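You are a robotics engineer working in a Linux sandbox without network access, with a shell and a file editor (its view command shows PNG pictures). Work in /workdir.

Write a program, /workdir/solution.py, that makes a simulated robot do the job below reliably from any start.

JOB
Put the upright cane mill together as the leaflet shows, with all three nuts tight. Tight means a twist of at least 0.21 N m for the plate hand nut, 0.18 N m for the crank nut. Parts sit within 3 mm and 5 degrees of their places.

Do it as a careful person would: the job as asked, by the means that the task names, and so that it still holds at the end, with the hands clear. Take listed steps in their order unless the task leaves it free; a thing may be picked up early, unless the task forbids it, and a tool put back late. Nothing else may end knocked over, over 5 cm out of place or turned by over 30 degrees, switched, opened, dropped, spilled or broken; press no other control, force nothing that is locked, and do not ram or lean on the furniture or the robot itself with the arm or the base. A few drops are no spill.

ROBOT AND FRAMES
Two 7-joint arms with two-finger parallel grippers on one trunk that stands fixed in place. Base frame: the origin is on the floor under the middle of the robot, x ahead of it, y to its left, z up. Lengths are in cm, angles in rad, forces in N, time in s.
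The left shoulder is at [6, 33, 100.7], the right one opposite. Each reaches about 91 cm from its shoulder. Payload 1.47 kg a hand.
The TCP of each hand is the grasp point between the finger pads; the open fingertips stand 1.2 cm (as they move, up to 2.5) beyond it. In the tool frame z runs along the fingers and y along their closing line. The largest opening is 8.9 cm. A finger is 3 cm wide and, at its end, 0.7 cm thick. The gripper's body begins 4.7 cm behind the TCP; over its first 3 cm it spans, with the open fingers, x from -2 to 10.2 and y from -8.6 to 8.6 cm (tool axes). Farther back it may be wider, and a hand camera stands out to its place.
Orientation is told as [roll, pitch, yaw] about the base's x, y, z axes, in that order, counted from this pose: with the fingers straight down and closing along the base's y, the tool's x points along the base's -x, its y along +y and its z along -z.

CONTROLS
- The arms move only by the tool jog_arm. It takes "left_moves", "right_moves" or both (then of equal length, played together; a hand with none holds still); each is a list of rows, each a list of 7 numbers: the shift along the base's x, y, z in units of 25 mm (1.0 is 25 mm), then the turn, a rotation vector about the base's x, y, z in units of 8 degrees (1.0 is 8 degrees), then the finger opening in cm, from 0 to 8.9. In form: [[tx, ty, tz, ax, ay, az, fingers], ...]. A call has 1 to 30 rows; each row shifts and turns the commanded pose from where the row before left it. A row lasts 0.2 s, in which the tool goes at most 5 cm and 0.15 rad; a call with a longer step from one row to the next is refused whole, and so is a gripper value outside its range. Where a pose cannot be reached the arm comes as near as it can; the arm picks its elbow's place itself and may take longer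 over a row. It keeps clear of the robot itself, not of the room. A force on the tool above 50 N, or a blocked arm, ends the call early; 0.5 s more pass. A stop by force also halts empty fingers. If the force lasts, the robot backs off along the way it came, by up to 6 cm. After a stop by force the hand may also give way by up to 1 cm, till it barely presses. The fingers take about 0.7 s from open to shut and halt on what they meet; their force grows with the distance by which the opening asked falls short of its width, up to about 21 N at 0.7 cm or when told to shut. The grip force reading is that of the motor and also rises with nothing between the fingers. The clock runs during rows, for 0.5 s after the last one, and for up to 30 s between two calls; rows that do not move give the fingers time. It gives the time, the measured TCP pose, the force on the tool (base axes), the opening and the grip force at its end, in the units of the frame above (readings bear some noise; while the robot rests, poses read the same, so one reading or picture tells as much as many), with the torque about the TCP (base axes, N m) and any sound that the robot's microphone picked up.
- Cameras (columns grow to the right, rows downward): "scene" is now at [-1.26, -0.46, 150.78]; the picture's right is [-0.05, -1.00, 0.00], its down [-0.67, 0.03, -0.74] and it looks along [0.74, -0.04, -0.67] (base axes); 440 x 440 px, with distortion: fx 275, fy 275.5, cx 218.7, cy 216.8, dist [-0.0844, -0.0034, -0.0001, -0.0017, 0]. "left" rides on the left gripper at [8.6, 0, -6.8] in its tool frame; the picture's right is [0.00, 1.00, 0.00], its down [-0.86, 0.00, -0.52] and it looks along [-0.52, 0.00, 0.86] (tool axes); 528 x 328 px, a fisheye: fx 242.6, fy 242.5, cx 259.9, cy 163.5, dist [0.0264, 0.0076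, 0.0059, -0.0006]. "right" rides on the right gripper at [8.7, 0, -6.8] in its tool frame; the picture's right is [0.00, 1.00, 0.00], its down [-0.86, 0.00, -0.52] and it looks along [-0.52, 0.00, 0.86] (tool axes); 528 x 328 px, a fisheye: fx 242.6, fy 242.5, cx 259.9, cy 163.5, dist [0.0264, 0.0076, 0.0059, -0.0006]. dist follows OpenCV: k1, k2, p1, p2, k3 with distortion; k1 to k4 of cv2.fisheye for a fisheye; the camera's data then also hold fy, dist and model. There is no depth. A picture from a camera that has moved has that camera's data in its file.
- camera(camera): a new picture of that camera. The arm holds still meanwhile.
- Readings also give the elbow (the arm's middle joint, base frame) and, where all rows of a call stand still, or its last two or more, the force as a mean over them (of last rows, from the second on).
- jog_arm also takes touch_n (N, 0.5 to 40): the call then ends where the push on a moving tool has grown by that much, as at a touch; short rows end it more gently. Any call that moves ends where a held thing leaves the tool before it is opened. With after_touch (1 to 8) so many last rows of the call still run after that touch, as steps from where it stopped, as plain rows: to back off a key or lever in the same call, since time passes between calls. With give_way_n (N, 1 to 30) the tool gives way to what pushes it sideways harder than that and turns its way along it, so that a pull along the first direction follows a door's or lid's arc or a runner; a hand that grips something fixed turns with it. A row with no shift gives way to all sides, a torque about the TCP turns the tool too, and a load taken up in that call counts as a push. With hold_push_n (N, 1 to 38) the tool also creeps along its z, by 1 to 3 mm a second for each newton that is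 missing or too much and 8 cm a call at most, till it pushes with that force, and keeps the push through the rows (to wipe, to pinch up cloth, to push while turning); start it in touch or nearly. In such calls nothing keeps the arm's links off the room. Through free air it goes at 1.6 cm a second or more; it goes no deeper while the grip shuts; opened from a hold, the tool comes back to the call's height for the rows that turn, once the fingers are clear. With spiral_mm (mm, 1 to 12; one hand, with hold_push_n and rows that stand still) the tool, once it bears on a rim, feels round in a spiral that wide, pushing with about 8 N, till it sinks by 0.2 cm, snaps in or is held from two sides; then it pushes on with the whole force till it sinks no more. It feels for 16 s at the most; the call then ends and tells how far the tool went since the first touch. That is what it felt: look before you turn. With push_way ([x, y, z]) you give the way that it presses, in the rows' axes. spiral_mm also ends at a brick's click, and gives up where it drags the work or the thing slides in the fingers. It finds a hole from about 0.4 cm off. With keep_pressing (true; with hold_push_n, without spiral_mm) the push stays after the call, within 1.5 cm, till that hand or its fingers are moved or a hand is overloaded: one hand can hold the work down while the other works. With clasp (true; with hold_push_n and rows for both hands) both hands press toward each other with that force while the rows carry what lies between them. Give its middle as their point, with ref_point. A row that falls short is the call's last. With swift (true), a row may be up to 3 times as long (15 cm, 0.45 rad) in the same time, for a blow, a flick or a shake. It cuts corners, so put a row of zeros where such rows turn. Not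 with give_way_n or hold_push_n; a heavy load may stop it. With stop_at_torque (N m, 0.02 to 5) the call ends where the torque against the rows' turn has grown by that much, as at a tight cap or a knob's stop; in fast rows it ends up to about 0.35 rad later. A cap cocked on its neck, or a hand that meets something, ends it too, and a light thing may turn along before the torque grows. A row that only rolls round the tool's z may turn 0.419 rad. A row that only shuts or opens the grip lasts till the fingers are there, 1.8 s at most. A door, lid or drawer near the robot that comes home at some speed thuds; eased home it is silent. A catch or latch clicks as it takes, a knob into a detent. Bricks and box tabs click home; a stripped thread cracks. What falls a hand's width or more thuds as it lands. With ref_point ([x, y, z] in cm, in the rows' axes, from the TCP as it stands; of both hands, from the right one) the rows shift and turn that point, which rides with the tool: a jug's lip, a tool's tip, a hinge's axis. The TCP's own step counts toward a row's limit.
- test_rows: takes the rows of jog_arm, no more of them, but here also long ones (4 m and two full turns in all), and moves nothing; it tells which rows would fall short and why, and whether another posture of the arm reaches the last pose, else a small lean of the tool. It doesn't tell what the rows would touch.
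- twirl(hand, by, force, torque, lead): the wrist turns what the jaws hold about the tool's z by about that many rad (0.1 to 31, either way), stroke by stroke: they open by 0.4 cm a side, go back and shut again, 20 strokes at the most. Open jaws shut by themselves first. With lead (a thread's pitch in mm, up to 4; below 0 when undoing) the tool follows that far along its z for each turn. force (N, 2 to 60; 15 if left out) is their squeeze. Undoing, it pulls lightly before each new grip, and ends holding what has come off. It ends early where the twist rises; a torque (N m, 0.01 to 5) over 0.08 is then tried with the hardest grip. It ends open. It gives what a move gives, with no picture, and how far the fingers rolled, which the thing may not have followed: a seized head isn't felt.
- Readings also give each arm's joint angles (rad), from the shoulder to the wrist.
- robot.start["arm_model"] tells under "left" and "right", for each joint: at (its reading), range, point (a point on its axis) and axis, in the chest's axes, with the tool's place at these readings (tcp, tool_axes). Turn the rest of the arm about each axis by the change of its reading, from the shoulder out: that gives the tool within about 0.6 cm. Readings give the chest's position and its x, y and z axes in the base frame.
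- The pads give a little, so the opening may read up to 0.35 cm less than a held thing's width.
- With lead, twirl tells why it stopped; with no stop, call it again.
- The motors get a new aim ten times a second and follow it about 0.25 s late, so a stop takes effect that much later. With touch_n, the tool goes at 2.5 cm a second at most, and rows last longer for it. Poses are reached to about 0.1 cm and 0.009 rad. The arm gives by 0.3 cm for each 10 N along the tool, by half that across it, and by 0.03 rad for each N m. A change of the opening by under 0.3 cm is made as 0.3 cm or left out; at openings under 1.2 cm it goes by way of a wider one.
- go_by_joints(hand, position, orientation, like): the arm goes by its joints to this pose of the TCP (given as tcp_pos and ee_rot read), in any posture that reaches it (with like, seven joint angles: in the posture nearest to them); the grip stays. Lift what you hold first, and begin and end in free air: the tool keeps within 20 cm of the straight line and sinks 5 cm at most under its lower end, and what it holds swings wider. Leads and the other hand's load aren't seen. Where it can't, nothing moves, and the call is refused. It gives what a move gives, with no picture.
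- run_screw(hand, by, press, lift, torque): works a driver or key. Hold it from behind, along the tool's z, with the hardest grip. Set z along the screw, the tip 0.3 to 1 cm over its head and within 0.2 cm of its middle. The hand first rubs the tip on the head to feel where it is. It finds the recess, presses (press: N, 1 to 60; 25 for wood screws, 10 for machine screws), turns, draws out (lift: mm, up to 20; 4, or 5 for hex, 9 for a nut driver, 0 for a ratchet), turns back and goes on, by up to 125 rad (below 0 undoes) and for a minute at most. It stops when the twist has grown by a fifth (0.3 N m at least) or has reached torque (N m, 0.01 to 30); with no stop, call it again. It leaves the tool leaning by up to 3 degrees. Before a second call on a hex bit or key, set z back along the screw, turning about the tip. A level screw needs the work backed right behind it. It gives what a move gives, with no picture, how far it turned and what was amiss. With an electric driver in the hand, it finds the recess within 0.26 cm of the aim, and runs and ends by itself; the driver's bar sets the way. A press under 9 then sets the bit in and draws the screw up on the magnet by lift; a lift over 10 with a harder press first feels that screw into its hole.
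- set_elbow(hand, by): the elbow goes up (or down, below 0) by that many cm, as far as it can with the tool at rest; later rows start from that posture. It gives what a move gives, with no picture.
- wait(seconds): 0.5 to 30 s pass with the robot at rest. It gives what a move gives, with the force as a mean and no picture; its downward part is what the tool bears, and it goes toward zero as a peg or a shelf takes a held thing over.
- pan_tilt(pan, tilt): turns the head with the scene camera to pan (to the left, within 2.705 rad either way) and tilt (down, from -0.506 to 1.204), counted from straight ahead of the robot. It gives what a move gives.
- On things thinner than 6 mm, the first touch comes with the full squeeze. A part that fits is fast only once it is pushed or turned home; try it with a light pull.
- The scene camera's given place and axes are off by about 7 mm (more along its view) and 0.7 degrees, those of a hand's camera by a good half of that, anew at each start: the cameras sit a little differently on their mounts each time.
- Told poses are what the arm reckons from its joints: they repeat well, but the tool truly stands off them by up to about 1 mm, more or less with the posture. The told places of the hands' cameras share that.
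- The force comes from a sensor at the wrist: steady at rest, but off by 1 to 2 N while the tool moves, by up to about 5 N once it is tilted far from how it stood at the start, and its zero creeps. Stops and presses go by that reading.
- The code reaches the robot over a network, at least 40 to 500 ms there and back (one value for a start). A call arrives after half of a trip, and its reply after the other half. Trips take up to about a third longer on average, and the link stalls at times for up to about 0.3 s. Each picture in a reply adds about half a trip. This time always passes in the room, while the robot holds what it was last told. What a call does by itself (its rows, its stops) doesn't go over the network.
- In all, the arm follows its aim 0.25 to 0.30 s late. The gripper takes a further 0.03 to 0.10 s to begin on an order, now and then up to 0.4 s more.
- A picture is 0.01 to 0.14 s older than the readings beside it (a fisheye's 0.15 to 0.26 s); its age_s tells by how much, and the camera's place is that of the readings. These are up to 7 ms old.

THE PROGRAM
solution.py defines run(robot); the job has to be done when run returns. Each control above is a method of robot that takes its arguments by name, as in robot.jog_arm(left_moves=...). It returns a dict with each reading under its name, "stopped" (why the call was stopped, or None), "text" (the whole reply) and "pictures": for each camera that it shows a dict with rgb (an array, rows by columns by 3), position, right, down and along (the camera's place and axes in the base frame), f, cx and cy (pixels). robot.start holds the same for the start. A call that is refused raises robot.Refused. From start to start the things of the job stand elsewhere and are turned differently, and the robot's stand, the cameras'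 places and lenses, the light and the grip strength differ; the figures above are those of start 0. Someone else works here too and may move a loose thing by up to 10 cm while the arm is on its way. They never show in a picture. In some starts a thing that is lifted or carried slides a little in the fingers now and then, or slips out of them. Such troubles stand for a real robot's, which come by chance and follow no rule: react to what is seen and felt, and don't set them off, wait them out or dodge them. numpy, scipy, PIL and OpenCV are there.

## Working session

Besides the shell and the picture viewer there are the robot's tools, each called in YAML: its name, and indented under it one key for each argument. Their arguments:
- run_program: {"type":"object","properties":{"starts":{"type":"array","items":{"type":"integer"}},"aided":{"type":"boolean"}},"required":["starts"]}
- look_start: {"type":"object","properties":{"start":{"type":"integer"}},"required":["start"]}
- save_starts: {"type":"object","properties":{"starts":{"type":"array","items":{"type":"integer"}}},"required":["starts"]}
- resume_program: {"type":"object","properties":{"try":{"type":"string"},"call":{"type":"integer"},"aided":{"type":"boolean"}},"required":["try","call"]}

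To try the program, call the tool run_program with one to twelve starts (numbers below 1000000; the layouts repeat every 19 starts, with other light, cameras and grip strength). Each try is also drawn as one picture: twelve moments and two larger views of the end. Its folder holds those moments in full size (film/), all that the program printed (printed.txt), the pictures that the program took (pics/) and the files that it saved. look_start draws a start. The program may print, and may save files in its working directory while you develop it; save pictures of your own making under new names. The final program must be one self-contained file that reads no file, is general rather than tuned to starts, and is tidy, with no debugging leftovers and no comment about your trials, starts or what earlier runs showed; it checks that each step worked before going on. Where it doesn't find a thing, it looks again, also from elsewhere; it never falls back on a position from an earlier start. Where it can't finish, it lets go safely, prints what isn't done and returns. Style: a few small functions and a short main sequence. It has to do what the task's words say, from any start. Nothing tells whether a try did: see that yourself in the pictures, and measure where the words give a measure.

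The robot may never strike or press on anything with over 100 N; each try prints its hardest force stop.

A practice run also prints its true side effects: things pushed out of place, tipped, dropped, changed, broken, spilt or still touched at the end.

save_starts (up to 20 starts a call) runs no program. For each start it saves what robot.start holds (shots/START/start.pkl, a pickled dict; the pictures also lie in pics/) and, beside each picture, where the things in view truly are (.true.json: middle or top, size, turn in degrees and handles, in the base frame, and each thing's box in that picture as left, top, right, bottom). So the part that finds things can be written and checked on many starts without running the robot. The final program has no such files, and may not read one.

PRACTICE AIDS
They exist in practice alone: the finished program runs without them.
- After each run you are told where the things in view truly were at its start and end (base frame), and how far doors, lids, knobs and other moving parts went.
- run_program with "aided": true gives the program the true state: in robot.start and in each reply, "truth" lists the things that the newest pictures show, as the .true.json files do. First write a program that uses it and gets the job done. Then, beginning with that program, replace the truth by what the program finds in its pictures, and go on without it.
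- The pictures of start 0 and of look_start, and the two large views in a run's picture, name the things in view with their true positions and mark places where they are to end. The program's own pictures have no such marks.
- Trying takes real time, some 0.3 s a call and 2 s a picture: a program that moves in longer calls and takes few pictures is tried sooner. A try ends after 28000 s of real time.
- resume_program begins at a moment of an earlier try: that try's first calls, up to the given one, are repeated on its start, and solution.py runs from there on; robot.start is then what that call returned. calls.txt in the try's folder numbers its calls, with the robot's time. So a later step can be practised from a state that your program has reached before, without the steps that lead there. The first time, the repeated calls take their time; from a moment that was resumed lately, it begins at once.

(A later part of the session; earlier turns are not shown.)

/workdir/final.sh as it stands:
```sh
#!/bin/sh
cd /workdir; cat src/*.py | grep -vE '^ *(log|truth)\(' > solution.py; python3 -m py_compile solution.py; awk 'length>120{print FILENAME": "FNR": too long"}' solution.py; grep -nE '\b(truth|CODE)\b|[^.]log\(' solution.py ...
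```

```bash
cd /workdir && ./final.sh && cp -r src dev/src_v8 && cat src/1_head.py src/2_vision.py
```

```text
1203 solution.py
"""Assemble the upright cane mill in the leaflet's order.

Lengths are in cm and angles in degrees. A place is [x, y, z, yaw] in the base frame.
"""
import itertools
from collections import namedtuple
from contextlib import suppress
from functools import cache, cached_property, partial

import cv2
import numpy as np
from scipy.ndimage import maximum_filter, median_filter
from scipy.optimize import least_squares
from scipy.spatial.transform import Rotation

# The mill, counted from the mouth of the driving roller's socket; x points away from the spout.
SOCKETS = np.array([[0, 0, 0], [-3.214, -3.83, 0], [-3.214, 3.83, 0]])
STUDS = np.array([[-0.6, 7.82, 0], [-0.6, -7.82, 0]])
GUIDE_SOCKET, SPOUT = np.array([-3.9, 0, 0]), np.array([-8, 0, 0])
BASE_HEIGHT, PLATE_TOP, JOURNAL_TOP, STUD_TOP, CRANK_TOP, SHAFT_TOP = 3.4, 9.0, 10.1, 10.6, 12.6, 13.8
LEDGES = -BASE_HEIGHT, -1.1, 0.0, 7.5, PLATE_TOP  # what a part can fall on: table, rack, base, gears, plate
RIB, KNOB, TOOTH = np.array([-3.5, 0, 0]), np.array([7.6, 0, 4.2]), 360 / 14

# A part is located by its upper face, height above its foot. It is held at hold above its foot, across its width.
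Part = namedtuple("Part", "name number material height hold width tilt bore")
BUSH = Part("bush", 6, "brass", 2.2, 1.6, 2.64, 10, 0.5)
SLEEVE = Part("spacer sleeve", 2, "black", 8.0, 6.2, 2.2, 20, 0.445)
HAND_NUT = Part("plate hand nut", 2, "black", 1.9, 1.0, 3.0, 20, 0.41)
CRANK_NUT = Part("crank nut", 1, "brass", 1.7, 1.05, 2.66, 20, 0.31)
GUIDE = Part("cane guide", 1, "steel", 7.8, 5.4, 1.35, 14, None)
ROLLER = Part("roller", 3, "wood", 8.5, 9.3, 1.0, 20, None)
PLATE = Part("top plate", 1, "red", 1.0, 1.75, 1.0, 20, None)
CRANK = Part("crank", 1, "steel", 1.2, 0.7, 2.4, 20, None)
RINGS = BUSH, SLEEVE, HAND_NUT, CRANK_NUT
TIGHT = {HAND_NUT: 0.21, CRANK_NUT: 0.18}

# A fallen part: the slopes its axis can rest at, and its sections (from, to, radius, material) from where it is held.
Lying = namedtuple("Lying", "slopes sections")
LYING = {BUSH: Lying((0, 21, -90), [(-0.5, 0.5, 1.32, "brass"), (-1.7, -0.5, 0.9, "brass")]),
         HAND_NUT: Lying((0, 39, -90), [(-0.6, 0.6, 1.5, "black"), (-1.3, -0.6, 0.75, "black")]),
         CRANK_NUT: Lying((0, 39, -90), [(-0.55, 0.55, 1.32, "brass"), (-1.15, -0.55, 0.65, "brass")]),
         SLEEVE: Lying((0,), [(-4, 4, 1.1, "black")]),
         GUIDE: Lying((0,), [(-3.4, 2.8, 0.72, "steel"), (-5, -3.4, 0.45, "steel")]),
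         CRANK: Lying((0,), [(-1.9, 1.9, 1.1, "wood"), (-3.4, -2.2, 1.1, "steel")]),
         ROLLER: Lying((4,), [(-3.1, 2.9, 2.2, "wood"), (2.9, 3.7, 2.4, "steel"), (3.7, 6.2, 0.4, "steel"),
                              (-4.9, -3.1, 0.4, "steel")])}

# A step of the leaflet; seat is where the part's foot belongs, in the mill's axes.
Step = namedtuple("Step", "hand verb part seat do")

UP = np.array([0.0, 0.0, 1.0])
FINGERTIP = np.array([0.0, 0.0, 2.45])
WIDE, ABOVE, ACROSS, ASLANT = 8.9, 20.0, 24.0, 14.5
STROKE, KNOB_HELD_AT, LAID_AT = (95, -35), 85, -160


class Trouble(Exception):
    """A step did not work."""


def turn(degrees, axis="z"):
    return Rotation.from_euler(axis, degrees, degrees=True).as_matrix()


def attitude(heading, tilt):
    """Tool axes with the camera on the side of the heading and the fingers leaning that way."""
    return turn(heading + 180) @ turn(tilt, "y") @ np.diag([-1.0, 1.0, -1.0])


def on(place, offset):
    """Points given in a thing's own axes, in the base frame."""
    return place[:3] + np.asarray(offset, float) @ turn(place[3]).T


def bearing(vector):
    return np.degrees(np.arctan2(vector[1], vector[0]))


def wrap(angle, period=360):
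    return (angle + period / 2) % period - period / 2


def sin(degrees):
    return np.sin(np.radians(degrees))


def apart(a, b):
    return np.linalg.norm(np.asarray(a)[..., :2] - np.asarray(b)[..., :2], axis=-1)


# ---------------------------------------------------------------- seeing

def blur(image, width):
    return cv2.GaussianBlur(image, (0, 0), width)


def disc(size):
    return cv2.getStructuringElement(cv2.MORPH_ELLIPSE, (size, size))


class View:
    """A hand camera's picture; mount is the camera's shift and turn from its told pose."""

    def __init__(self, picture, mount):
        self.picture, self.rgb = picture, picture["rgb"].astype(np.float32)
        self.mounted(mount)

    def mounted(self, mount):
        told = Rotation.from_matrix(np.column_stack([self.picture[k] for k in ("right", "down", "along")]))
        self.eye = self.picture["position"] + told.apply(mount[:3])
        self.axes = (told * Rotation.from_rotvec(mount[3:])).as_matrix()
        return self

    def pixel(self, points):
        p = self.picture
        q = (np.asarray(points, float) - self.eye) @ self.axes
        off = np.hypot(q[..., 0], q[..., 1]) + 1e-12
        angle = np.arctan2(off, q[..., 2])
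        bent = angle * np.polyval([*p["dist"][::-1], 1], angle ** 2)
        return q[..., :2] * (bent / off)[..., None] * [p["f"], p["fy"]] + [p["cx"], p["cy"]]

    def sample(self, image, points):
        uv = self.pixel(points).astype(np.float32)
        values = cv2.remap(image, uv if uv.ndim == 3 else uv.reshape(1, -1, 2), None, cv2.INTER_CUBIC)
        return values.reshape(uv.shape[:-1] + image.shape[2:])

    def colour(self, points):
        return self.sample(self.rgb, points).clip(0, 255)

    def shows(self, material, points):
        return self.sample(self.materials[material], points).clip(0, 1)

    @cached_property
    def materials(self):
        """Masks of what the parts are made of, within the green table top."""
        rgb = blur(self.rgb, 0.6)
        red, green, blue = np.moveaxis(rgb, -1, 0)
        table = (green > 1.25 * red + 2) & (blue > 1.1 * red)
        light = green / np.median(np.append(green[table], 100))
        grey = ~table & (rgb.min(-1) > 0.7 * rgb.max(-1) - 4)
        warm = (blue < 0.65 * green) & (red > 0.55 * green)
        top = cv2.morphologyEx(np.uint8(table & (light > 0.7)), cv2.MORPH_OPEN, np.ones((5, 5)))
        if top.any():
            cv2.fillConvexPoly(top, cv2.convexHull(cv2.findNonZero(top)), 1)
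        glaring = (red > 245) & (blue < 235) | (light > 1.15) & (blue < 0.9 * red)
        masks = {"brass": warm | glaring, "wood": warm & (red > 1.4 * green), "red": is_red(rgb),
                 "black": grey & (light < 0.85), "steel": grey & (light > 0.72), "table": top}
        return {name: np.float32(mask * top) for name, mask in masks.items()}

    def cut_out(self, grid):
        """What stands out from the table and the red castings on a level grid, with blurred edges cut halfway."""
        rgb = self.colour(grid)
        teal = blur(rgb[..., 2] - rgb[..., 0], 1)
        around = cv2.morphologyEx(blur(teal, 2), cv2.MORPH_CLOSE, np.ones((49, 49)))
        rough = np.float32((teal < 0.4 * around.clip(20)) & ~is_red(blur(rgb, 1)))
        inside, outside = cv2.erode(rough, np.ones((5, 5))), cv2.erode(1 - rough, np.ones((3, 3)))
        unlike = [np.linalg.norm(rgb - blur(rgb * side[..., None], 2) / (blur(side, 2)[..., None] + 1e-9), axis=2)
                  for side in (inside, outside)]
        return np.maximum(inside, (1 - outside) * (unlike[0] < unlike[1]))

    def at_height(self, point, z):
        """Where the line of sight through a point meets a level."""
        ray = point[:3] - self.eye
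        return self.eye + ray * (z - self.eye[2]) / ray[2]

    def in_line(self, points, things):
        """Which points of a level lie in line of sight with one of the things, given as (part, place)."""
        hidden = np.zeros(points.shape[:-1], bool)
        for part, place in things:
            radius = 0 if part is PLATE else 2.6 if part is ROLLER else 1.6
            for point in on(place, np.linspace(0 * UP, KNOB if part is CRANK else -part.height * UP, 6)):
                hidden |= apart(points, self.at_height(point, points.flat[2])) < radius
        return hidden


def circle(radius, centres=((0, 0, 0),), hole=True, count=48):
    """An outline: edge points and, for each, the way to its brighter side."""
    angles = np.arange(count) * 2 * np.pi / count
    out = np.column_stack([np.cos(angles), np.sin(angles), 0 * angles])
    return np.hstack([[c + radius * out, out if hole else -out] for c in centres])


def polygon(corners, hole=False):
    """The outline of a polygon whose corners run anticlockwise."""
    corners = np.array([[*c, 0] for c in corners], float)
    edges = []
    for a, b in zip(corners, np.roll(corners, -1, 0)):
        length = np.linalg.norm(b - a)
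        inward = np.cross(UP, b - a) / length
        edges += [(a + s * (b - a), -inward if hole else inward) for s in np.linspace(0.2, 0.8, 4 + int(3 * length))]
    return np.array(edges).transpose(1, 0, 2)


CASTING = circle(0.95, SOCKETS)
GEAR = circle(2.17, hole=False, count=84)
GUIDE_TOP = polygon([(-0.67, -0.65), (0.42, -0.65), (0.78, 0), (0.42, 0.65), (-0.67, 0.65)])
CRANK_ARM = polygon([(0, -1.22), (6, -0.95), (6, 0.95), (0, 1.22)])
CRANK_ARM = CRANK_ARM[:, abs(CRANK_ARM[1, :, 1]) > 0.5]
CRANK_HOLE = polygon([(-0.43, -0.43), (0.43, -0.43), (0.43, 0.43), (-0.43, 0.43)], hole=True)
OUTLINES = {PLATE: CASTING, ROLLER: GEAR, GUIDE: GUIDE_TOP, CRANK: np.hstack([CRANK_ARM, CRANK_HOLE, CRANK_HOLE])}

Fit = namedtuple("Fit", "place swell quality")


def edge_offsets(view, points, normals, reach, any_edge=False):
    """How far along each normal the edge lies, and whether there is a clear one."""
    steps = np.arange(-reach, reach + 0.01, 0.02)
    light = (view.colour(points[:, None] + normals[:, None] * steps[:, None]) / 255) ** 2
    slope = cv2.GaussianBlur(np.diff(light, axis=1), (9, 1), 2)
    slope = np.linalg.norm(slope if any_edge else slope.clip(0), axis=2)
    peak = slope.max(1)
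    weight = np.clip(slope - 0.6 * peak[:, None], 0, None)
    offsets = weight @ (steps[:-1] + 0.01) / (weight.sum(1) + 1e-12)
    clear = (peak > 0.12 * np.percentile(peak, 75)) & (peak > 0.012 * light.max((1, 2)) + 1e-4)
    return offsets, clear & (abs(offsets) < 0.85 * reach)


def fit(view, outline, place, reach=0.35):
    """Slide and turn a level outline onto the edges in the picture."""
    place, swell = np.array([*place, 0.0][:4], float), 0.0
    for span in (reach, min(reach, 0.28), min(reach, 0.22)):
        arms, normals = outline @ turn(place[3]).T
        offsets, clear = edge_offsets(view, place[:3] + arms + swell * normals, normals, span)
        model = np.column_stack([normals[:, :2], np.cross(arms, normals)[:, 2], np.ones(len(arms))])
        weight = clear * 1.0
        for scale in (0.3, 0.15, 0.08, 0.05, 0.04, 0.04):
            step = np.linalg.lstsq(model * weight[:, None], offsets * weight, rcond=1e-3)[0]
            miss = offsets - model @ step
            weight = clear / (1 + (miss / scale) ** 2)
        place += [step[0], step[1], 0, np.degrees(step[2])]
        swell += step[3]
    return Fit(place, swell, np.mean(clear & (abs(miss) < 0.06)))


def level_grid(centre, half):
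    steps = np.arange(-round(10 * half), round(10 * half) + 1) / 10
    return np.stack(np.meshgrid(steps, steps, [0.0], indexing="ij"), -1)[:, :, 0] + centre[:3]


def peaks(grid, score, least):
    """The points of a grid where a score peaks; best first."""
    found = (score == maximum_filter(score, 15)) & (score > least)
    return grid[found][np.argsort(-score[found])][:60]


def spots(view, centre, half, core, rim):
    """Points on a level that are darker than all round at the distance rim."""
    grid = level_grid(centre, half)
    image = np.log(view.colour(grid)[..., 0] + 15)
    smooth = blur(image, 1.2)
    around = [np.roll(smooth, np.rint(10 * p[:2]).astype(int), (0, 1)) for p in circle(rim, count=12)[0]]
    return peaks(grid, np.sort(around, axis=0)[1] - blur(image, 4 * core), 0.18)


def is_red(rgb):
    return (rgb[..., 0] > 1.25 * rgb[..., 1]) & (rgb[..., 0] - rgb[..., 1] > 2 * (rgb[..., 1] - rgb[..., 2]))


def colour_round(view, centre, radius):
    return np.median(view.colour(centre[:3] + circle(radius)[0]), axis=0)


def rim_seen(view, radius, centre, slack, hole=False):
    """The share of a rim, on the side where no flank shows, that lies where it should."""
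    points, normals = circle(radius, [centre[:3]], not hole)
    far = np.argsort(normals @ (view.eye - centre[:3]))[:24]
    offsets, clear = edge_offsets(view, points[far], normals[far], 0.45, any_edge=True)
    return np.mean(clear & (abs(offsets) < slack))


def ring_at(view, ring, point, least=0.6):
    """The fit of a ring's bore near a point, if bore and rim are both as wide as they should be."""
    bore = fit(view, circle(ring.bore), point)
    if bore.quality > least and abs(bore.swell) < 0.12 and rim_seen(view, ring.width / 2, bore.place, 0.17) > 0.6:
        return bore
    return None


def ring_near(view, ring, point):
    near = [spot for spot in spots(view, point, 2.5, 0.4, 0.85) if apart(spot, point) < 1.2]
    return next(filter(None, (ring_at(view, ring, spot, 0.45) for spot in near)), None)


def find_rings(view, centre, half):
    """Bushes, sleeves and nuts that stand on the table round a point of it, as (part, place)."""
    found = []
    for level, flank, rings in (2, 0.1, (BUSH, CRANK_NUT, HAND_NUT)), (8, 0.25, (SLEEVE,)):
        for point in spots(view, centre + level * UP, half, 0.4, 0.85):
            red, green, blue = face = colour_round(view, point, 0.85)
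            alike = np.linalg.norm(view.colour(point + circle(2.1)[0]) - face, axis=1) < 12 + 0.17 * red
            if alike.mean() > flank or not 0.6 * red < green < 1.25 * red:
                continue
            brass = red > 175 or blue < 0.6 * red
            bores = {ring: ring_at(view, ring, view.at_height(point, centre[2] + ring.height))
                     for ring in rings if brass == (ring in (BUSH, CRANK_NUT))}
            found += [(abs(bore.swell), ring, bore.place) for ring, bore in bores.items() if bore]
    kept = []
    for _, ring, place in sorted(found, key=lambda guess: guess[0]):
        if all(apart(view.at_height(place, other[2]), other) > 1 for _, other in kept):
            kept.append((ring, place))
    return kept


def find_casting(view, z, base):
    """The base or the top plate, by its three sockets; their spacing tells its height."""
    found = spots(view, np.array([*view.eye[:2], z]), 32, 0.9, 1.45)
    found = [fit(view, circle(0.95), p, 0.5) for p in found if is_red(colour_round(view, p, 1.45))]
    found = [complex(*f.place[:2]) for f in found if f.quality > 0.6 and abs(f.swell) < 0.25]
    pattern = SOCKETS[:, 0] + 1j * SOCKETS[:, 1]
    for trio in itertools.permutations(found, 3):
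        scale, origin = np.polyfit(pattern, trio, 1)
        if not 0.75 < abs(scale) < 1.3 or abs(scale * pattern + origin - trio).max() > 0.2:
            continue
        rear = view.eye + (np.array([origin.real, origin.imag, z]) - view.eye) / abs(scale)
        place = np.array([*rear, np.degrees(np.angle(scale))])
        corners = view.colour(on(place, [[-5, 8, 0], [-5, -8, 0], [-6.3, 3, 0], [-6.3, -3, 0]]))
        if (is_red(corners).sum() >= 3) == base:
            return place
    return None


def crank_at(view, point, outline, least):
    """The place of the crank whose hole is near a point, if it is there."""
    arms = {yaw: view.colour(on([*point[:3], yaw], CRANK_ARM[0] * 0.7)) for yaw in range(-180, 180, 4)}
    yaw = max(arms, key=lambda yaw: arms[yaw].min(1).mean())
    crank = fit(view, outline, [*point[:3], yaw])
    steel = arms[yaw].min(1) > 0.7 * arms[yaw].max(1) + 10
    return crank.place if crank.quality > least and abs(crank.swell) < 0.2 and steel.mean() > 0.6 else None


def find_crank(view, centre, half):
    """The crank on the table round a point of it, as a list of one (part, place) or none."""
    holes = spots(view, centre + CRANK.height * UP, half, 0.4, 0.85)
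    found = (crank_at(view, hole, OUTLINES[CRANK], 0.7) for hole in holes)
    return [(CRANK, place) for place in found if place is not None][:1]


def find_steel(view, part, centre, half):
    """Rollers, by their gears, or the guide, by its top, on the level of a point."""
    core, yaws, least = (2.2, [0], 0.4) if part is ROLLER else (0.7, range(-180, 180, 30), 0.86)
    grid = level_grid(centre, half)
    rgb = view.colour(grid)
    steel = (2 * rgb.min(2) - rgb.max(2)).clip(0)
    radii = apart(level_grid(UP, 3), UP)
    inside, outside = radii < core, abs(radii - core - 0.4) < 0.4
    score = cv2.filter2D(steel, -1, inside / inside.sum() - outside / outside.sum())
    found = [max((fit(view, OUTLINES[part], [*p, yaw]) for yaw in yaws), key=lambda f: f.quality)
             for p in peaks(grid, score, 35)[:16]]
    return [f.place for f in found if f.quality > least and abs(f.swell) < 0.12]


def tooth_yaw(view, gear):
    """The direction of one of a gear's teeth."""
    points, out = circle(2.42, [gear[:3]], count=168)
    rgb = view.colour(points)
    teeth = np.linalg.norm(rgb - median_filter(rgb, (13, 1), mode="wrap"), axis=1)
    return np.degrees(np.angle(teeth @ (out[:, 0] + 1j * out[:, 1]) ** 14)) / 14


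@cache
def silhouette(part, yaw):
    """Weights for the sections of a lying part, and for a margin round them."""
    sections = LYING[part].sections
    size = max(max(-low, high, radius) for low, high, radius, _ in sections) + 1
    along, across, _ = np.moveaxis(level_grid(0 * UP, size) @ turn(yaw), -1, 0)
    blocks = np.float32([(low < along) & (along <= high) & (abs(across) < radius + 0.1)
                         for low, high, radius, _ in sections])
    margin = cv2.dilate(blocks.sum(0), disc(11)) - blocks.sum(0)
    return blocks / blocks.sum(), margin / margin.sum()


def find_fallen(views, part, centre, half):
    """Where a part may lie on its side round a point of the ground, as (score, place); yaw is toward its top."""
    sections, scores = LYING[part].sections, []
    grid = level_grid(centre + sections[0][2] * UP, half)
    masks = [np.mean([view.shows(section[3], grid) for view in views], axis=0) for section in sections]
    for yaw in range(0, 360, 6):
        blocks, margin = silhouette(part, yaw)
        scores.append(sum(cv2.filter2D(mask, -1, block) for mask, block in zip(masks, blocks))
                      - cv2.filter2D(masks[0], -1, margin))
    scored = np.dstack([grid, 6 * np.argmax(scores, axis=0), np.max(scores, axis=0)])
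    return [(found[4], found[:4]) for found in peaks(scored, scored[..., 4], 0.6 if len(views) == 1 else 0.3)]


def poses(ring):
    """For each way in which a ring can rest: yaw, slope, and the rims of its sections and of its bore's upper end."""
    slopes, sections = LYING[ring]
    for slope in slopes:
        end = sections[0][1] if slope >= 0 else sections[1][0]
        rims = [circle(radius, [low * UP, high * UP], count=16)[0]
                for low, high, radius, _ in [*sections, (end, end, ring.bore, None)]]
        for yaw in range(0, 360, 6 if slope >= 0 else 360):
            posed = rims @ (turn(yaw) @ turn(90 - slope, "y")).T
            yield yaw, slope, posed - (posed[..., 2].min() + sections[0][2]) * UP


def shadow(rims, sight):
    """What the hulls of these rims hide of a level grid, seen from one direction."""
    shape = np.zeros((61, 61), np.float32)
    for rim in rims - rims[..., 2:] * sight / sight[2]:
        cv2.fillConvexPoly(shape, cv2.convexHull(np.int32(160 * (rim[:, 1::-1] + 3))), 1, shift=4)
    return shape


def resting(views, ring, place, known):
    """How a short ring rests near a place, by outline and bore from several sides: (match, [x, y, z, yaw, slope])."""
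    grid, found = level_grid(place, 4.5), []
    masks = [(2 * view.cut_out(grid) - 1) * view.shows("table", grid) * ~view.in_line(grid, known) for view in views]
    pits = [cv2.morphologyEx(np.log(view.colour(grid)[..., 0] + 15), cv2.MORPH_BLACKHAT, disc(15)) for view in views]
    for yaw, slope, rims in poses(ring):
        score = -9.0 * (apart(grid, place) > 1.7)
        for view, mask, pit in zip(views, masks, pits):
            body, bore = shadow(rims[:2], view.eye - place[:3]), shadow(rims[2:], view.eye - place[:3])
            score += cv2.filter2D(mask, -1, body - 0.7 * (cv2.dilate(body, disc(7)) - body)) / 600
            score += (abs(slope) > 30) * 0.4 * cv2.filter2D(pit.clip(0, 1) - 0.2, -1, bore / bore.sum())
        found.append((score.max() / len(views), [*grid.reshape(-1, 3)[score.argmax()], yaw, slope]))
    log("resting", [(round(s, 2), p[3:]) for s, p in sorted({p[4]: (float(s), p) for s, p in sorted(found)}.values())[::-1]])
    return max(found)
```

```bash
cd /workdir && cat src/3_hand.py src/5_steps.py
```

```text
# ---------------------------------------------------------------- moving

class Hand:
    """One arm, steered by a point that rides with the tool: the fingertips or a held part's foot."""

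    def __init__(self, robot, name, fitted):
        self.robot, self.name, self.reply, self.fitted = robot, name, robot.start, fitted
        self.side = 1 if name == "left" else -1
        self.mount, self.base, self.mishaps = np.zeros(6), None, 0
        self.rider, self.opening, self.taken_from = FINGERTIP, WIDE, None
        self.aim, self.heading, self.tilt = self.pose(), 180.0, 0.0

    def read(self, key):
        return np.array(self.reply[f"{self.name}_{key}"], float)

    def pose(self):
        return self.read("tcp_pos"), Rotation.from_euler("xyz", self.read("ee_rot")).as_matrix() @ attitude(180, 0)

    def point(self, pose=None):
        tcp, axes = pose or self.pose()
        return tcp + axes @ self.rider

    def steer_by(self, point):
        tcp, axes = self.pose()
        self.rider = (point[:3] - tcp) @ axes

    def mill(self, offset, z=0.0):
        """A point given in the mill's axes, as this arm reckons it."""
        return on(self.base, offset) + z * UP

    def table(self, point):
        return np.array([*point[:2], self.base[2] - BASE_HEIGHT])

    def follow(self, share):
        """Rows count from the commanded pose, which is not told: draw its estimate toward the measured one."""
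        (aim, aim_axes), (tcp, axes) = self.aim, self.pose()
        twist = Rotation.from_matrix(axes @ aim_axes.T).as_rotvec()
        self.aim = aim + share * (tcp - aim), Rotation.from_rotvec(share * twist).as_matrix() @ aim_axes
        if np.linalg.norm(twist) > 0.06:
            self.heading, self.tilt = wrap(bearing(axes[:, 1]) + 90), np.degrees(np.arcsin(axes[2, 0]))

    def jog(self, rows, **options):
        """Play rows; tells why they were cut short, if so."""
        for first in range(0, len(rows), 30):
            chunk = [[*map(float, row), float(self.opening)] for row in rows[first:first + 30]]
            self.reply = self.robot.jog_arm(**{f"{self.name}_moves": chunk}, **options)
            if self.reply["stopped"]:
                break
        if self.reply["stopped"] or "hold_push_n" in options:
            self.follow(1)
        return self.reply["stopped"]

    def move(self, point, heading=None, tilt=None, step=3.0, swing=8.0, **options):
        """Take the steered point straight to a place while the tool turns about it."""
        start = np.array([*self.point(self.aim), self.heading, self.tilt])
        goal = np.array([*point[:3], self.heading if heading is None else heading, self.tilt if tilt is None else tilt])
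        count = int(max(np.linalg.norm((goal - start)[:3]) / step, np.linalg.norm((goal - start)[3:]) / swing)) + 1
        rows = []
        for stage in np.linspace(start, goal, count + 1):
            axes = attitude(*stage[3:])
            tcp = stage[:3] - axes @ self.rider
            twist = Rotation.from_matrix(axes @ self.aim[1].T).as_rotvec(degrees=True)
            pieces = int(np.linalg.norm(twist) / 8.3) + 1
            rows += [np.append((tcp - self.aim[0]) / 2.5, twist / 8) / pieces] * pieces
            self.aim, (self.heading, self.tilt) = (tcp, axes), stage[3:]
        return self.jog([*rows, np.zeros(6)], **options)

    def go(self, point, heading=None, tilt=None, **options):
        """A move through free air."""
        for _ in range(3):
            if self.move(point, heading, tilt, **options):
                raise Trouble(self.reply["stopped"])
            if np.linalg.norm(self.point() - point[:3]) < 0.3:
                return self.follow(0.1)
            self.follow(1)
        raise Trouble(f"the {self.name} hand falls short of its aim")

    def rise(self, z, **options):
        point = self.point(self.aim)
        if point[2] < z - 0.2:
            self.go([*point[:2], z], **options)

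    def lower(self, point):
        """Go gently to a point, or as far as a touch."""
        return self.move(point, step=0.15, touch_n=3)

    def swing(self, point, heading, tilt):
        """Go by the joints. The told poses hold only while the arm keeps to one kind of posture."""
        axes = attitude(heading, tilt)
        self.aim, self.heading, self.tilt = (point[:3] - axes @ self.rider, axes), heading, tilt
        try:
            self.reply = self.robot.go_by_joints(
                hand=self.name, position=self.aim[0].tolist(),
                orientation=Rotation.from_matrix(axes @ attitude(180, 0)).as_euler("xyz").tolist(),
                like=[0.2, 0.4, 0, 1.7, 0, 0.8, float(0.3 + self.side * np.radians(heading))])
        finally:
            arrived = np.linalg.norm(self.point() - point[:3]) < 1
            self.follow(0.3 if arrived else 1)
        if self.reply["stopped"] or not arrived:
            raise Trouble(self.reply["stopped"] or f"the {self.name} hand falls short of its aim")

    def get_clear(self):
        """Rise to a level above the mill, or as near to it as the arm reaches."""
        point = self.point(self.aim)
        if point[2] < self.base[2] + ABOVE - 0.5 and self.move([*point[:2], self.base[2] + ABOVE]):
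            raise Trouble(self.reply["stopped"])

    def beyond(self, tips, heading, tilt):
        """By how much a pose lies beyond the arm's reach."""
        along = attitude(heading, tilt)[:, 2]
        wrist = tips[:3] - 27.15 * along - [6, 33 * self.side, 100.7]
        return np.hypot(wrist @ along, np.linalg.norm(np.cross(wrist, along)) - 7.6) - 63.5

    def over(self, point, heading, tilt):
        """The point in reach on the level above the mill that is nearest to being over a point."""
        point = np.array([*point[:2], self.base[2] + ABOVE])
        short = self.beyond(point + attitude(heading, tilt) @ (FINGERTIP - self.rider), heading, tilt)
        return point - [1.3 * max(0, short), 0, 0]

    def travel(self, point, heading, tilt, wary=False):
        """Go to a point by way of the level above the mill. Wary, or after a mishap, it comes down feeling its way."""
        self.get_clear()
        above = self.over(point, heading, tilt)
        try:
            self.swing(above, heading, tilt)
        except self.robot.Refused:
            self.go((self.point() + above) / 2 - [3, 0, 0], (self.heading + heading) / 2, (self.tilt + tilt) / 2)
            self.swing(above, heading, tilt)
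        wary = wary or self.mishaps and point[2] < self.base[2] + SHAFT_TOP
        self.go(point, **({"step": 1, "touch_n": 6} if wary else {}))

    def park(self):
        self.travel(self.mill([-16, 42 * self.side, ABOVE]), 0, 31)

    def grip(self, opening):
        self.opening = opening
        self.jog(np.zeros((3, 6)))
        return float(self.read("width"))

    def release(self, gap=0.9):
        self.grip(min(WIDE, float(self.read("width")) + gap))
        self.rider, self.taken_from = FINGERTIP, None

    def look(self):
        return View(self.robot.camera(camera=self.name)["pictures"][self.name], self.mount)

    def look_down(self, point):
        """A picture from high above a point, or from as near as its reach and the other hand allow."""
        self.get_clear()
        self.opening, aside = WIDE, max(-ACROSS, (point[1] - self.base[1]) * self.side)
        self.travel(self.over([point[0] - 2.7, self.base[1] + aside * self.side], 0, 31), 0, 31)
        return self.look()


def find_base(hand):
    for x, y in (55, -5), (60, -15), (60, 5), (48, -10):
        hand.swing([x, y, 98], 0, 31)
        base = find_casting(hand.look(), 77, True)
        if base is not None:
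            return base
    raise Trouble("the mill's base is not to be seen")


def calibrate(hand, base):
    """Find how the camera sits on the hand, and where the base is, from views all round it and from a touch."""
    sights, hand.base = [], base
    hand.swing(hand.mill([-5, 0, ABOVE]), 0, 31)
    for x, y, heading, tilt in [(-5, 0, 0, 45), (-3, 10, 0, 20), (-3, -7, 0, 20), (-7, 0, 50, 20), (-9, 0, -10, 5),
                                (-3, 3, -70, 20), (-5, 4, -120, 10), (-7, 0, -160, -25)]:
        hand.go(on(base, [x, y * hand.side, STUD_TOP + 3]), heading * hand.side, tilt)
        view = hand.look()
        seen = find_casting(view, base[2], True)
        for socket in SOCKETS if seen is not None else []:
            hole = fit(view, circle(0.94), on(seen, socket))
            if hole.quality > 0.8:
                sights.append((view, socket, view.pixel(hole.place[:3])))

    def misses(guess, felt):
        seen = [view.mounted(guess[4:]).pixel(on(guess[:4], socket)) - pixel for view, socket, pixel in sights]
        return np.concatenate([*seen, guess[4:7] * 0.4, guess[7:] * 25, 10 * (guess[2] - np.array(felt))])

    solve = partial(least_squares, misses, [*base, *hand.mount], loss="soft_l1", f_scale=0.4, x_scale="jac")
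    best = solve(args=[[]])
    if len(sights) < 15 or np.std(best.fun) > 0.8:
        raise Trouble(f"the {hand.name} camera could not be calibrated on the base")
    hand.base, hand.opening = best.x[:4], 2.7
    hand.travel(hand.mill(1.7 * UP), 0, 20)
    if not hand.lower(hand.mill(-0.7 * UP)):
        raise Trouble("the base is not felt where it was seen")
    hand.base, hand.mount = np.split(solve(args=[[hand.point()[2] - 1.5 * sin(20)]]).x, [4])
    log("cal", best.x, np.std(best.fun), hand.point()[2] - 1.5 * sin(20), [*hand.base.round(4).tolist(), *hand.mount.round(5).tolist()])


def get_ready(left, right):
    """Find the mill, and calibrate each hand on it."""
    for hand in right, left:
        hand.swing([52, 40 * hand.side, 100], 0, 31)
    base = find_base(right)
    for hand in right, left:
        try:
            calibrate(hand, base)
        except Trouble:
            hand.get_clear()
            calibrate(hand, find_base(hand))
        hand.park()


def posts(hand, things):
    """Points on the sides of the mill and of the loose things, which the gripper has to miss."""
    shapes = {ROLLER: [(0 * UP, 2.8), (6.3 * UP, 0.6)],
              CRANK: [(0 * UP, 1.2), ([3.5, 0, 0], 1.2), (KNOB, 1.2)],
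              PLATE: [([-1.5, y, 0], 3) for y in (-6.5, 0, 6.5)] + [(RIB + 2 * UP, 1.4)]}
    rounds = [(hand.mill(stud, STUD_TOP), 0.5) for stud in STUDS] + [(hand.mill(SPOUT), 1.7)]
    rounds += [(hand.mill([x, y, 0]), 1.3) for x in (-5.4, -1.5, 2.2) for y in (-8.8, -4.4, 0, 4.4, 8.8)]
    for part, place in things + hand.fitted:
        rounds += [(on(place, top), radius) for top, radius in shapes.get(part, [(0 * UP, part.width / 2)])]
    return np.vstack([circle(radius, [top - depth * UP for depth in np.arange(0, top[2] - hand.table(top)[2])],
                             count=12)[0] for top, radius in rounds])


def clearance(tips, heading, tilt, opening, points):
    """The least gap between the points and the fingers, their links, the gripper's body and the camera."""
    x, y, z = ((points - tips) @ attitude(heading, tilt)).T
    half = opening / 2
    blocks = [(-1.5, 1.5, half + 0.7, 0), (-1.5, 1.5, half + 1.35, 1), (-1, 1, half + 3.2, 4.8), (-1, 1, half + 5, 6.2),
              (-3, 3, 5.3, 7), (0, 11, 1.3, 9), (-5.9, 0, 1.7, 10.8)]
    return min(np.max([back - x, x - front, abs(y) - side, z + low], axis=0).min() for back, front, side, low in blocks)


# ---------------------------------------------------------------- the steps

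def fit_ring(hand, ring, seat, mouth, heading):
    """Slip a ring into the socket, or over the end, at the height mouth. A sleeve is let go above the gears."""
    foot = seat + 2.3 * UP * (ring is SLEEVE)
    depth = hand.base[2] + mouth - foot[2]
    carry(hand, foot + depth * UP, heading, take_ring(hand, ring))
    check_hold(hand, ring, 0)
    push_home(hand, ring, foot, depth)


def fit_guide(hand, guide, seat):
    place, points = survey(hand, guide)[0]
    place = look_closer(hand, guide, place, 0, 5, points)
    last = -90 if round(place[3] / 90) % 4 in (1, 2) else 0
    hand.opening = 3
    hand.go(place[:3] + 5 * UP, wrap(place[3] + last))
    take(hand, guide, place)
    carry(hand, seat + 1.6 * UP, hand.base[3] + last, points)
    check_hold(hand, guide, hand.base[3])
    push_home(hand, guide, seat, 1.6)


def take_roller(hand, driving):
    """Take a roller; the driving one is told by feeling for its long shaft. Gives a tooth's yaw and the posts."""
    for gear, points in sorted(survey(hand, ROLLER), key=lambda found: -found[0][1]):
        gear = look_closer(hand, ROLLER, gear, 0, 8.5, points)
        teeth = tooth_yaw(hand.look(), gear)
        hand.opening = 3
        hand.go(gear[:3] + 8.5 * UP)
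        hand.go(gear[:3] + 3.8 * UP, step=1)
        has_shaft = hand.grip(0) > 0.4
        hand.grip(3)
        if has_shaft == driving:
            take(hand, ROLLER, gear)
            return teeth, points
    raise Trouble("the roller that comes next is not to be seen")


def fit_roller(hand, roller, seat):
    """A side roller is turned so that its teeth meet the gaps of the driving roller's gear."""
    driving, wanted = apart(seat, hand.base) < 1, hand.base[3] + 90
    if not driving:
        gear = look_closer(hand, roller, np.array([*hand.base[:2], seat[2] + roller.height, 0]), 0, 9, posts(hand, []))
        wanted = 2 * bearing(seat - gear[:3]) - tooth_yaw(hand.look(), gear) + TOOTH / 2
    teeth, points = take_roller(hand, driving)
    carry(hand, seat + (7.2 if driving else 2) * UP, wrap(wanted - teeth + 5, TOOTH) - 5, points)
    check_hold(hand, roller, 0)
    push_home(hand, roller, seat, 2)


def fit_plate(hand, plate, seat):
    place, points = survey(hand, plate)[0]
    place = look_closer(hand, plate, place, place[3] - 90, 7, points)
    hand.opening = 3
    hand.travel(on(place, RIB + 4 * UP), place[3] - 90, plate.tilt, wary=True)
    take(hand, plate, place, RIB)
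    spine = np.linspace([-7, -1.5, 0], [7, -1.5, 0], 5)
    carry(hand, hand.mill(SHAFT_TOP * UP), hand.base[3] - 90, points, spine)
    askew = check_hold(hand, plate, hand.base[3]) - hand.base[3]
    hand.go(hand.point(hand.aim), hand.heading - askew)
    push_home(hand, plate, seat, hand.base[2] + SHAFT_TOP - seat[2])


def twist(hand, axis):
    """The torque on the tool about an upright axis, in N m."""
    return hand.read("ft_torque")[2] + np.cross(hand.read("tcp_pos") - axis, hand.read("contact_force"))[2] / 100


def take_new_grip(hand, nut, seat):
    hand.grip(nut.width + 1.1)
    hand.rider = FINGERTIP - nut.hold * UP @ attitude(0, nut.tilt)
    hand.go(seat, STROKE[0], step=1)
    idle = twist(hand, seat)
    if hand.grip(0) < nut.width - 0.45:
        raise Trouble(f"the {nut.name} is not on its thread")
    return idle


def wrench(hand, nut, seat):
    """Turn on slowly while the fingers ride over the nut's corners; gives the twist that it bore."""
    idle, felt = take_new_grip(hand, nut, seat), []
    for heading in STROKE[0] - np.arange(5, 100, 5):
        hand.move(seat, heading, swing=1.5)
        felt.append(twist(hand, seat))
    hand.release()
    felt = felt - np.linspace(idle, twist(hand, seat), len(felt))
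    log("wrench", felt)
    return np.sort(felt)[-3]


def tighten(hand, nut, seat):
    """Run a nut down its thread, stroke by stroke, till it has twice borne more than the twist asked for."""
    hand.opening = nut.width + 1.1
    hand.travel(seat + 4 * UP, 50, nut.tilt)
    for stroke in range(32):
        take_new_grip(hand, nut, seat)
        stiff = hand.move(seat - 0.1 * UP, STROKE[1], stop_at_torque=0.2)
        log("stroke", stroke) if stiff else None
        if (stiff or stroke > 18) and all(wrench(hand, nut, seat) > 1.15 * TIGHT[nut] for _ in range(2)):
            return
    raise Trouble(f"the {nut.name} does not get tight")


def fetch_crank(hand, place, points):
    """Bring the crank by its knob to a free place, with its arm pointing away."""
    knob = on(place, KNOB - 2.2 * UP)
    hand.opening = 4
    best = max(range(-40, 41, 10), key=lambda heading: worth(hand, knob, heading, 30, points))
    hand.travel(knob + 4 * UP, best, 30, wary=True)
    grasp(hand, CRANK.name, CRANK.width, knob, hand.table(knob))
    free = [hand.table(hand.mill([-5, y, 0])) for y in (-21, -29, -37)]
    spot = max(free, key=lambda spot: min(8, *(apart(points, spot - [x, 0, 0]).min() for x in (0, 4, 8))))
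    hand.rise(spot[2] + 4.2, step=0.8)
    hand.go(spot + 4.2 * UP)
    hand.go(spot + 4.2 * UP, np.clip(hand.heading - wrap(place[3]), -90, 110))
    hand.lower(spot - 0.3 * UP)
    hand.release()


def fit_crank(hand, crank, seat):
    for _ in range(3):
        place, points = survey(hand, crank)[0]
        place = look_closer(hand, crank, place, 0, 7, points)
        hand.opening, place[3] = 3.8, wrap(place[3])
        if abs(place[3]) < 60 and worth(hand, on(place, [2.8, 0, -0.5]), place[3], crank.tilt, points) > 0.5:
            break
        fetch_crank(hand, place, points)
    else:
        raise Trouble("the crank cannot be got at")
    hand.travel(on(place, [2.8, 0, 7]), place[3], crank.tilt)
    take(hand, crank, place, [2.8, 0, 0])
    glide(hand, hand.mill([-12, -14, 0]), hand.base[3], points)
    hand.rise(seat[2] + 4.5)
    hand.go(seat + 4.5 * UP)
    check_hold(hand, crank, hand.heading)
    hand.go(seat + 3.6 * UP, step=1)
    for heading in -10, 10, -25, 25, -45, 45, 0:
        hand.lower([*hand.point()[:2], seat[2] - 0.2])
        log("crank", hand.point() - seat)
        if hand.point()[2] < seat[2] + 0.35:
            return
        if hand.point()[2] > seat[2] + 1.8:
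            feel_round(hand, 4)
        else:
            hand.move(hand.point(), heading, swing=3, hold_push_n=3, push_way=[0, 0, -1])
    raise Trouble("the crank does not go onto its square")


def turn_crank(hand, crank, seat, yaw, slack):
    """Turn the mounted crank by its arm till it is seen to have a yaw in the mill's axes."""
    for _ in range(4):
        place = sits(hand, crank, seat)
        if place is None:
            raise Trouble("the crank is not seen on its shaft")
        if abs(wrap(place[3] - hand.base[3] - yaw)) < slack:
            return
        hand.opening, tips = 3.8, on(place, [3.7, 0, crank.hold - crank.height])
        hand.travel(tips + 3 * UP, place[3], crank.tilt)
        grasp(hand, crank.name, crank.width - 0.1, tips, seat)
        hand.move(seat, hand.base[3] + yaw, swing=4)
        hand.release()
    raise Trouble("the crank does not turn")


def tighten_crank_nut(hand, nut, seat, helper):
    """The helper forks its fingers loosely round the crank's knob, so that the rollers cannot turn along."""
    knob = helper.mill(turn(KNOB_HELD_AT) @ KNOB, CRANK_TOP - 1.6)
    hand.park()
    helper.opening = 5
    helper.travel(helper.mill([-18, 30, ABOVE]), 0, 31)
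    helper.go(knob + [-8, 14, 6], -80, 85)
    try:
        helper.go(knob + [0, 8, 0], -85)
        helper.go(knob + [0, -1.2, 0], step=1)
        if helper.grip(0) < 1.8:
            raise Trouble("the crank's knob is not between the fingers")
        helper.grip(2.7)
        tighten(hand, nut, seat)
    finally:
        helper.grip(5)
        helper.go(helper.point() + [0, 10, 1])
        helper.go(knob + [-8, 14, 6], 0, 31)
        helper.park()


def leaflet(left, right):
    """The steps in their order."""
    top, crank = PLATE_TOP * UP, (CRANK_TOP - CRANK.height) * UP
    return [*[Step(right, "fit", BUSH, socket - 1.2 * UP, partial(fit_ring, mouth=0, heading=0)) for socket in SOCKETS],
            Step(left, "fit", GUIDE, GUIDE_SOCKET - 1.6 * UP, fit_guide),
            *[Step(left, "fit", ROLLER, socket - UP, fit_roller) for socket in SOCKETS],
            *[Step(right, "fit", SLEEVE, stud, partial(fit_ring, mouth=STUD_TOP, heading=20)) for stud in STUDS],
            Step(left, "fit", PLATE, top - UP, fit_plate),
            Step(right, "fit", BUSH, top - 1.2 * UP, partial(fit_ring, mouth=SHAFT_TOP, heading=0)),
            *[Step(right, "fit", BUSH, socket + top - 1.2 * UP, partial(fit_ring, mouth=JOURNAL_TOP, heading=80))
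              for socket in SOCKETS[1:]],
            *[step for stud in STUDS for step in [
                Step(right, "fit", HAND_NUT, stud + top + 0.7 * UP, partial(fit_ring, mouth=STUD_TOP, heading=60)),
                Step(right, "tighten", HAND_NUT, stud + top, tighten)]],
            Step(right, "fit", CRANK, crank, fit_crank),
            Step(right, "turn aside", CRANK, crank, partial(turn_crank, yaw=KNOB_HELD_AT, slack=7)),
            Step(right, "fit", CRANK_NUT, (CRANK_TOP + 0.58) * UP, partial(fit_ring, mouth=SHAFT_TOP, heading=85)),
            Step(right, "tighten", CRANK_NUT, CRANK_TOP * UP, partial(tighten_crank_nut, helper=left)),
            Step(right, "turn back", CRANK, crank, partial(turn_crank, yaw=0, slack=3))]


def attempt(hand, verb, part, seat, do):
    """Do a step and see that the part sits. After a mishap, get clear, pick up what fell and begin anew."""
    seat, home = hand.mill(seat), None
    for mishaps in range(12):
        try:
            log("STEP", part.name, mishaps, hand.robot.n)
            face, hand.mishaps = None, mishaps
            if mishaps:
                put_back(hand)
            if mishaps and verb == "fit":
                face = sits(hand, part, seat)
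                if face is None and part in LYING:
                    recover(hand, part, home)
            if face is None:
                do(hand, part, seat)
                hand.release()
                face = sits(hand, part, seat)
            if face is None:
                raise Trouble(f"the {part.name} is not seen in its seat")
            hand.fitted[:] = [thing for thing in hand.fitted
                              if thing[0] is not part or np.linalg.norm((thing[1] - face)[:3]) > 1] + [(part, face)]
            return
        except (Trouble, hand.robot.Refused) as trouble:
            print(f"Trying anew to {verb} the {part.name}: {trouble}")
            log("TROUBLE", trouble, hand.robot.n)
            home = home or hand.taken_from
    raise Trouble(f"cannot {verb} the {part.name}")


def run(robot):
    fitted = []
    left, right = Hand(robot, "left", fitted), Hand(robot, "right", fitted)
    steps = leaflet(left, right)
    try:
        get_ready(left, right)
        while steps:
            attempt(*steps[0])
            done = steps.pop(0)
            if not steps or steps[0].hand is not done.hand:
                done.hand.park()
        print("The mill is put together and its three nuts are tight.")
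    except (Trouble, robot.Refused) as trouble:
        print(f"Stopped: {trouble}. Not done:", ", ".join(f"{step.verb} the {step.part.name}" for step in steps))
        for hand in left, right:
            with suppress(Trouble, robot.Refused):
                if hand.base is not None:
                    put_back(hand)
                    hand.park()
```

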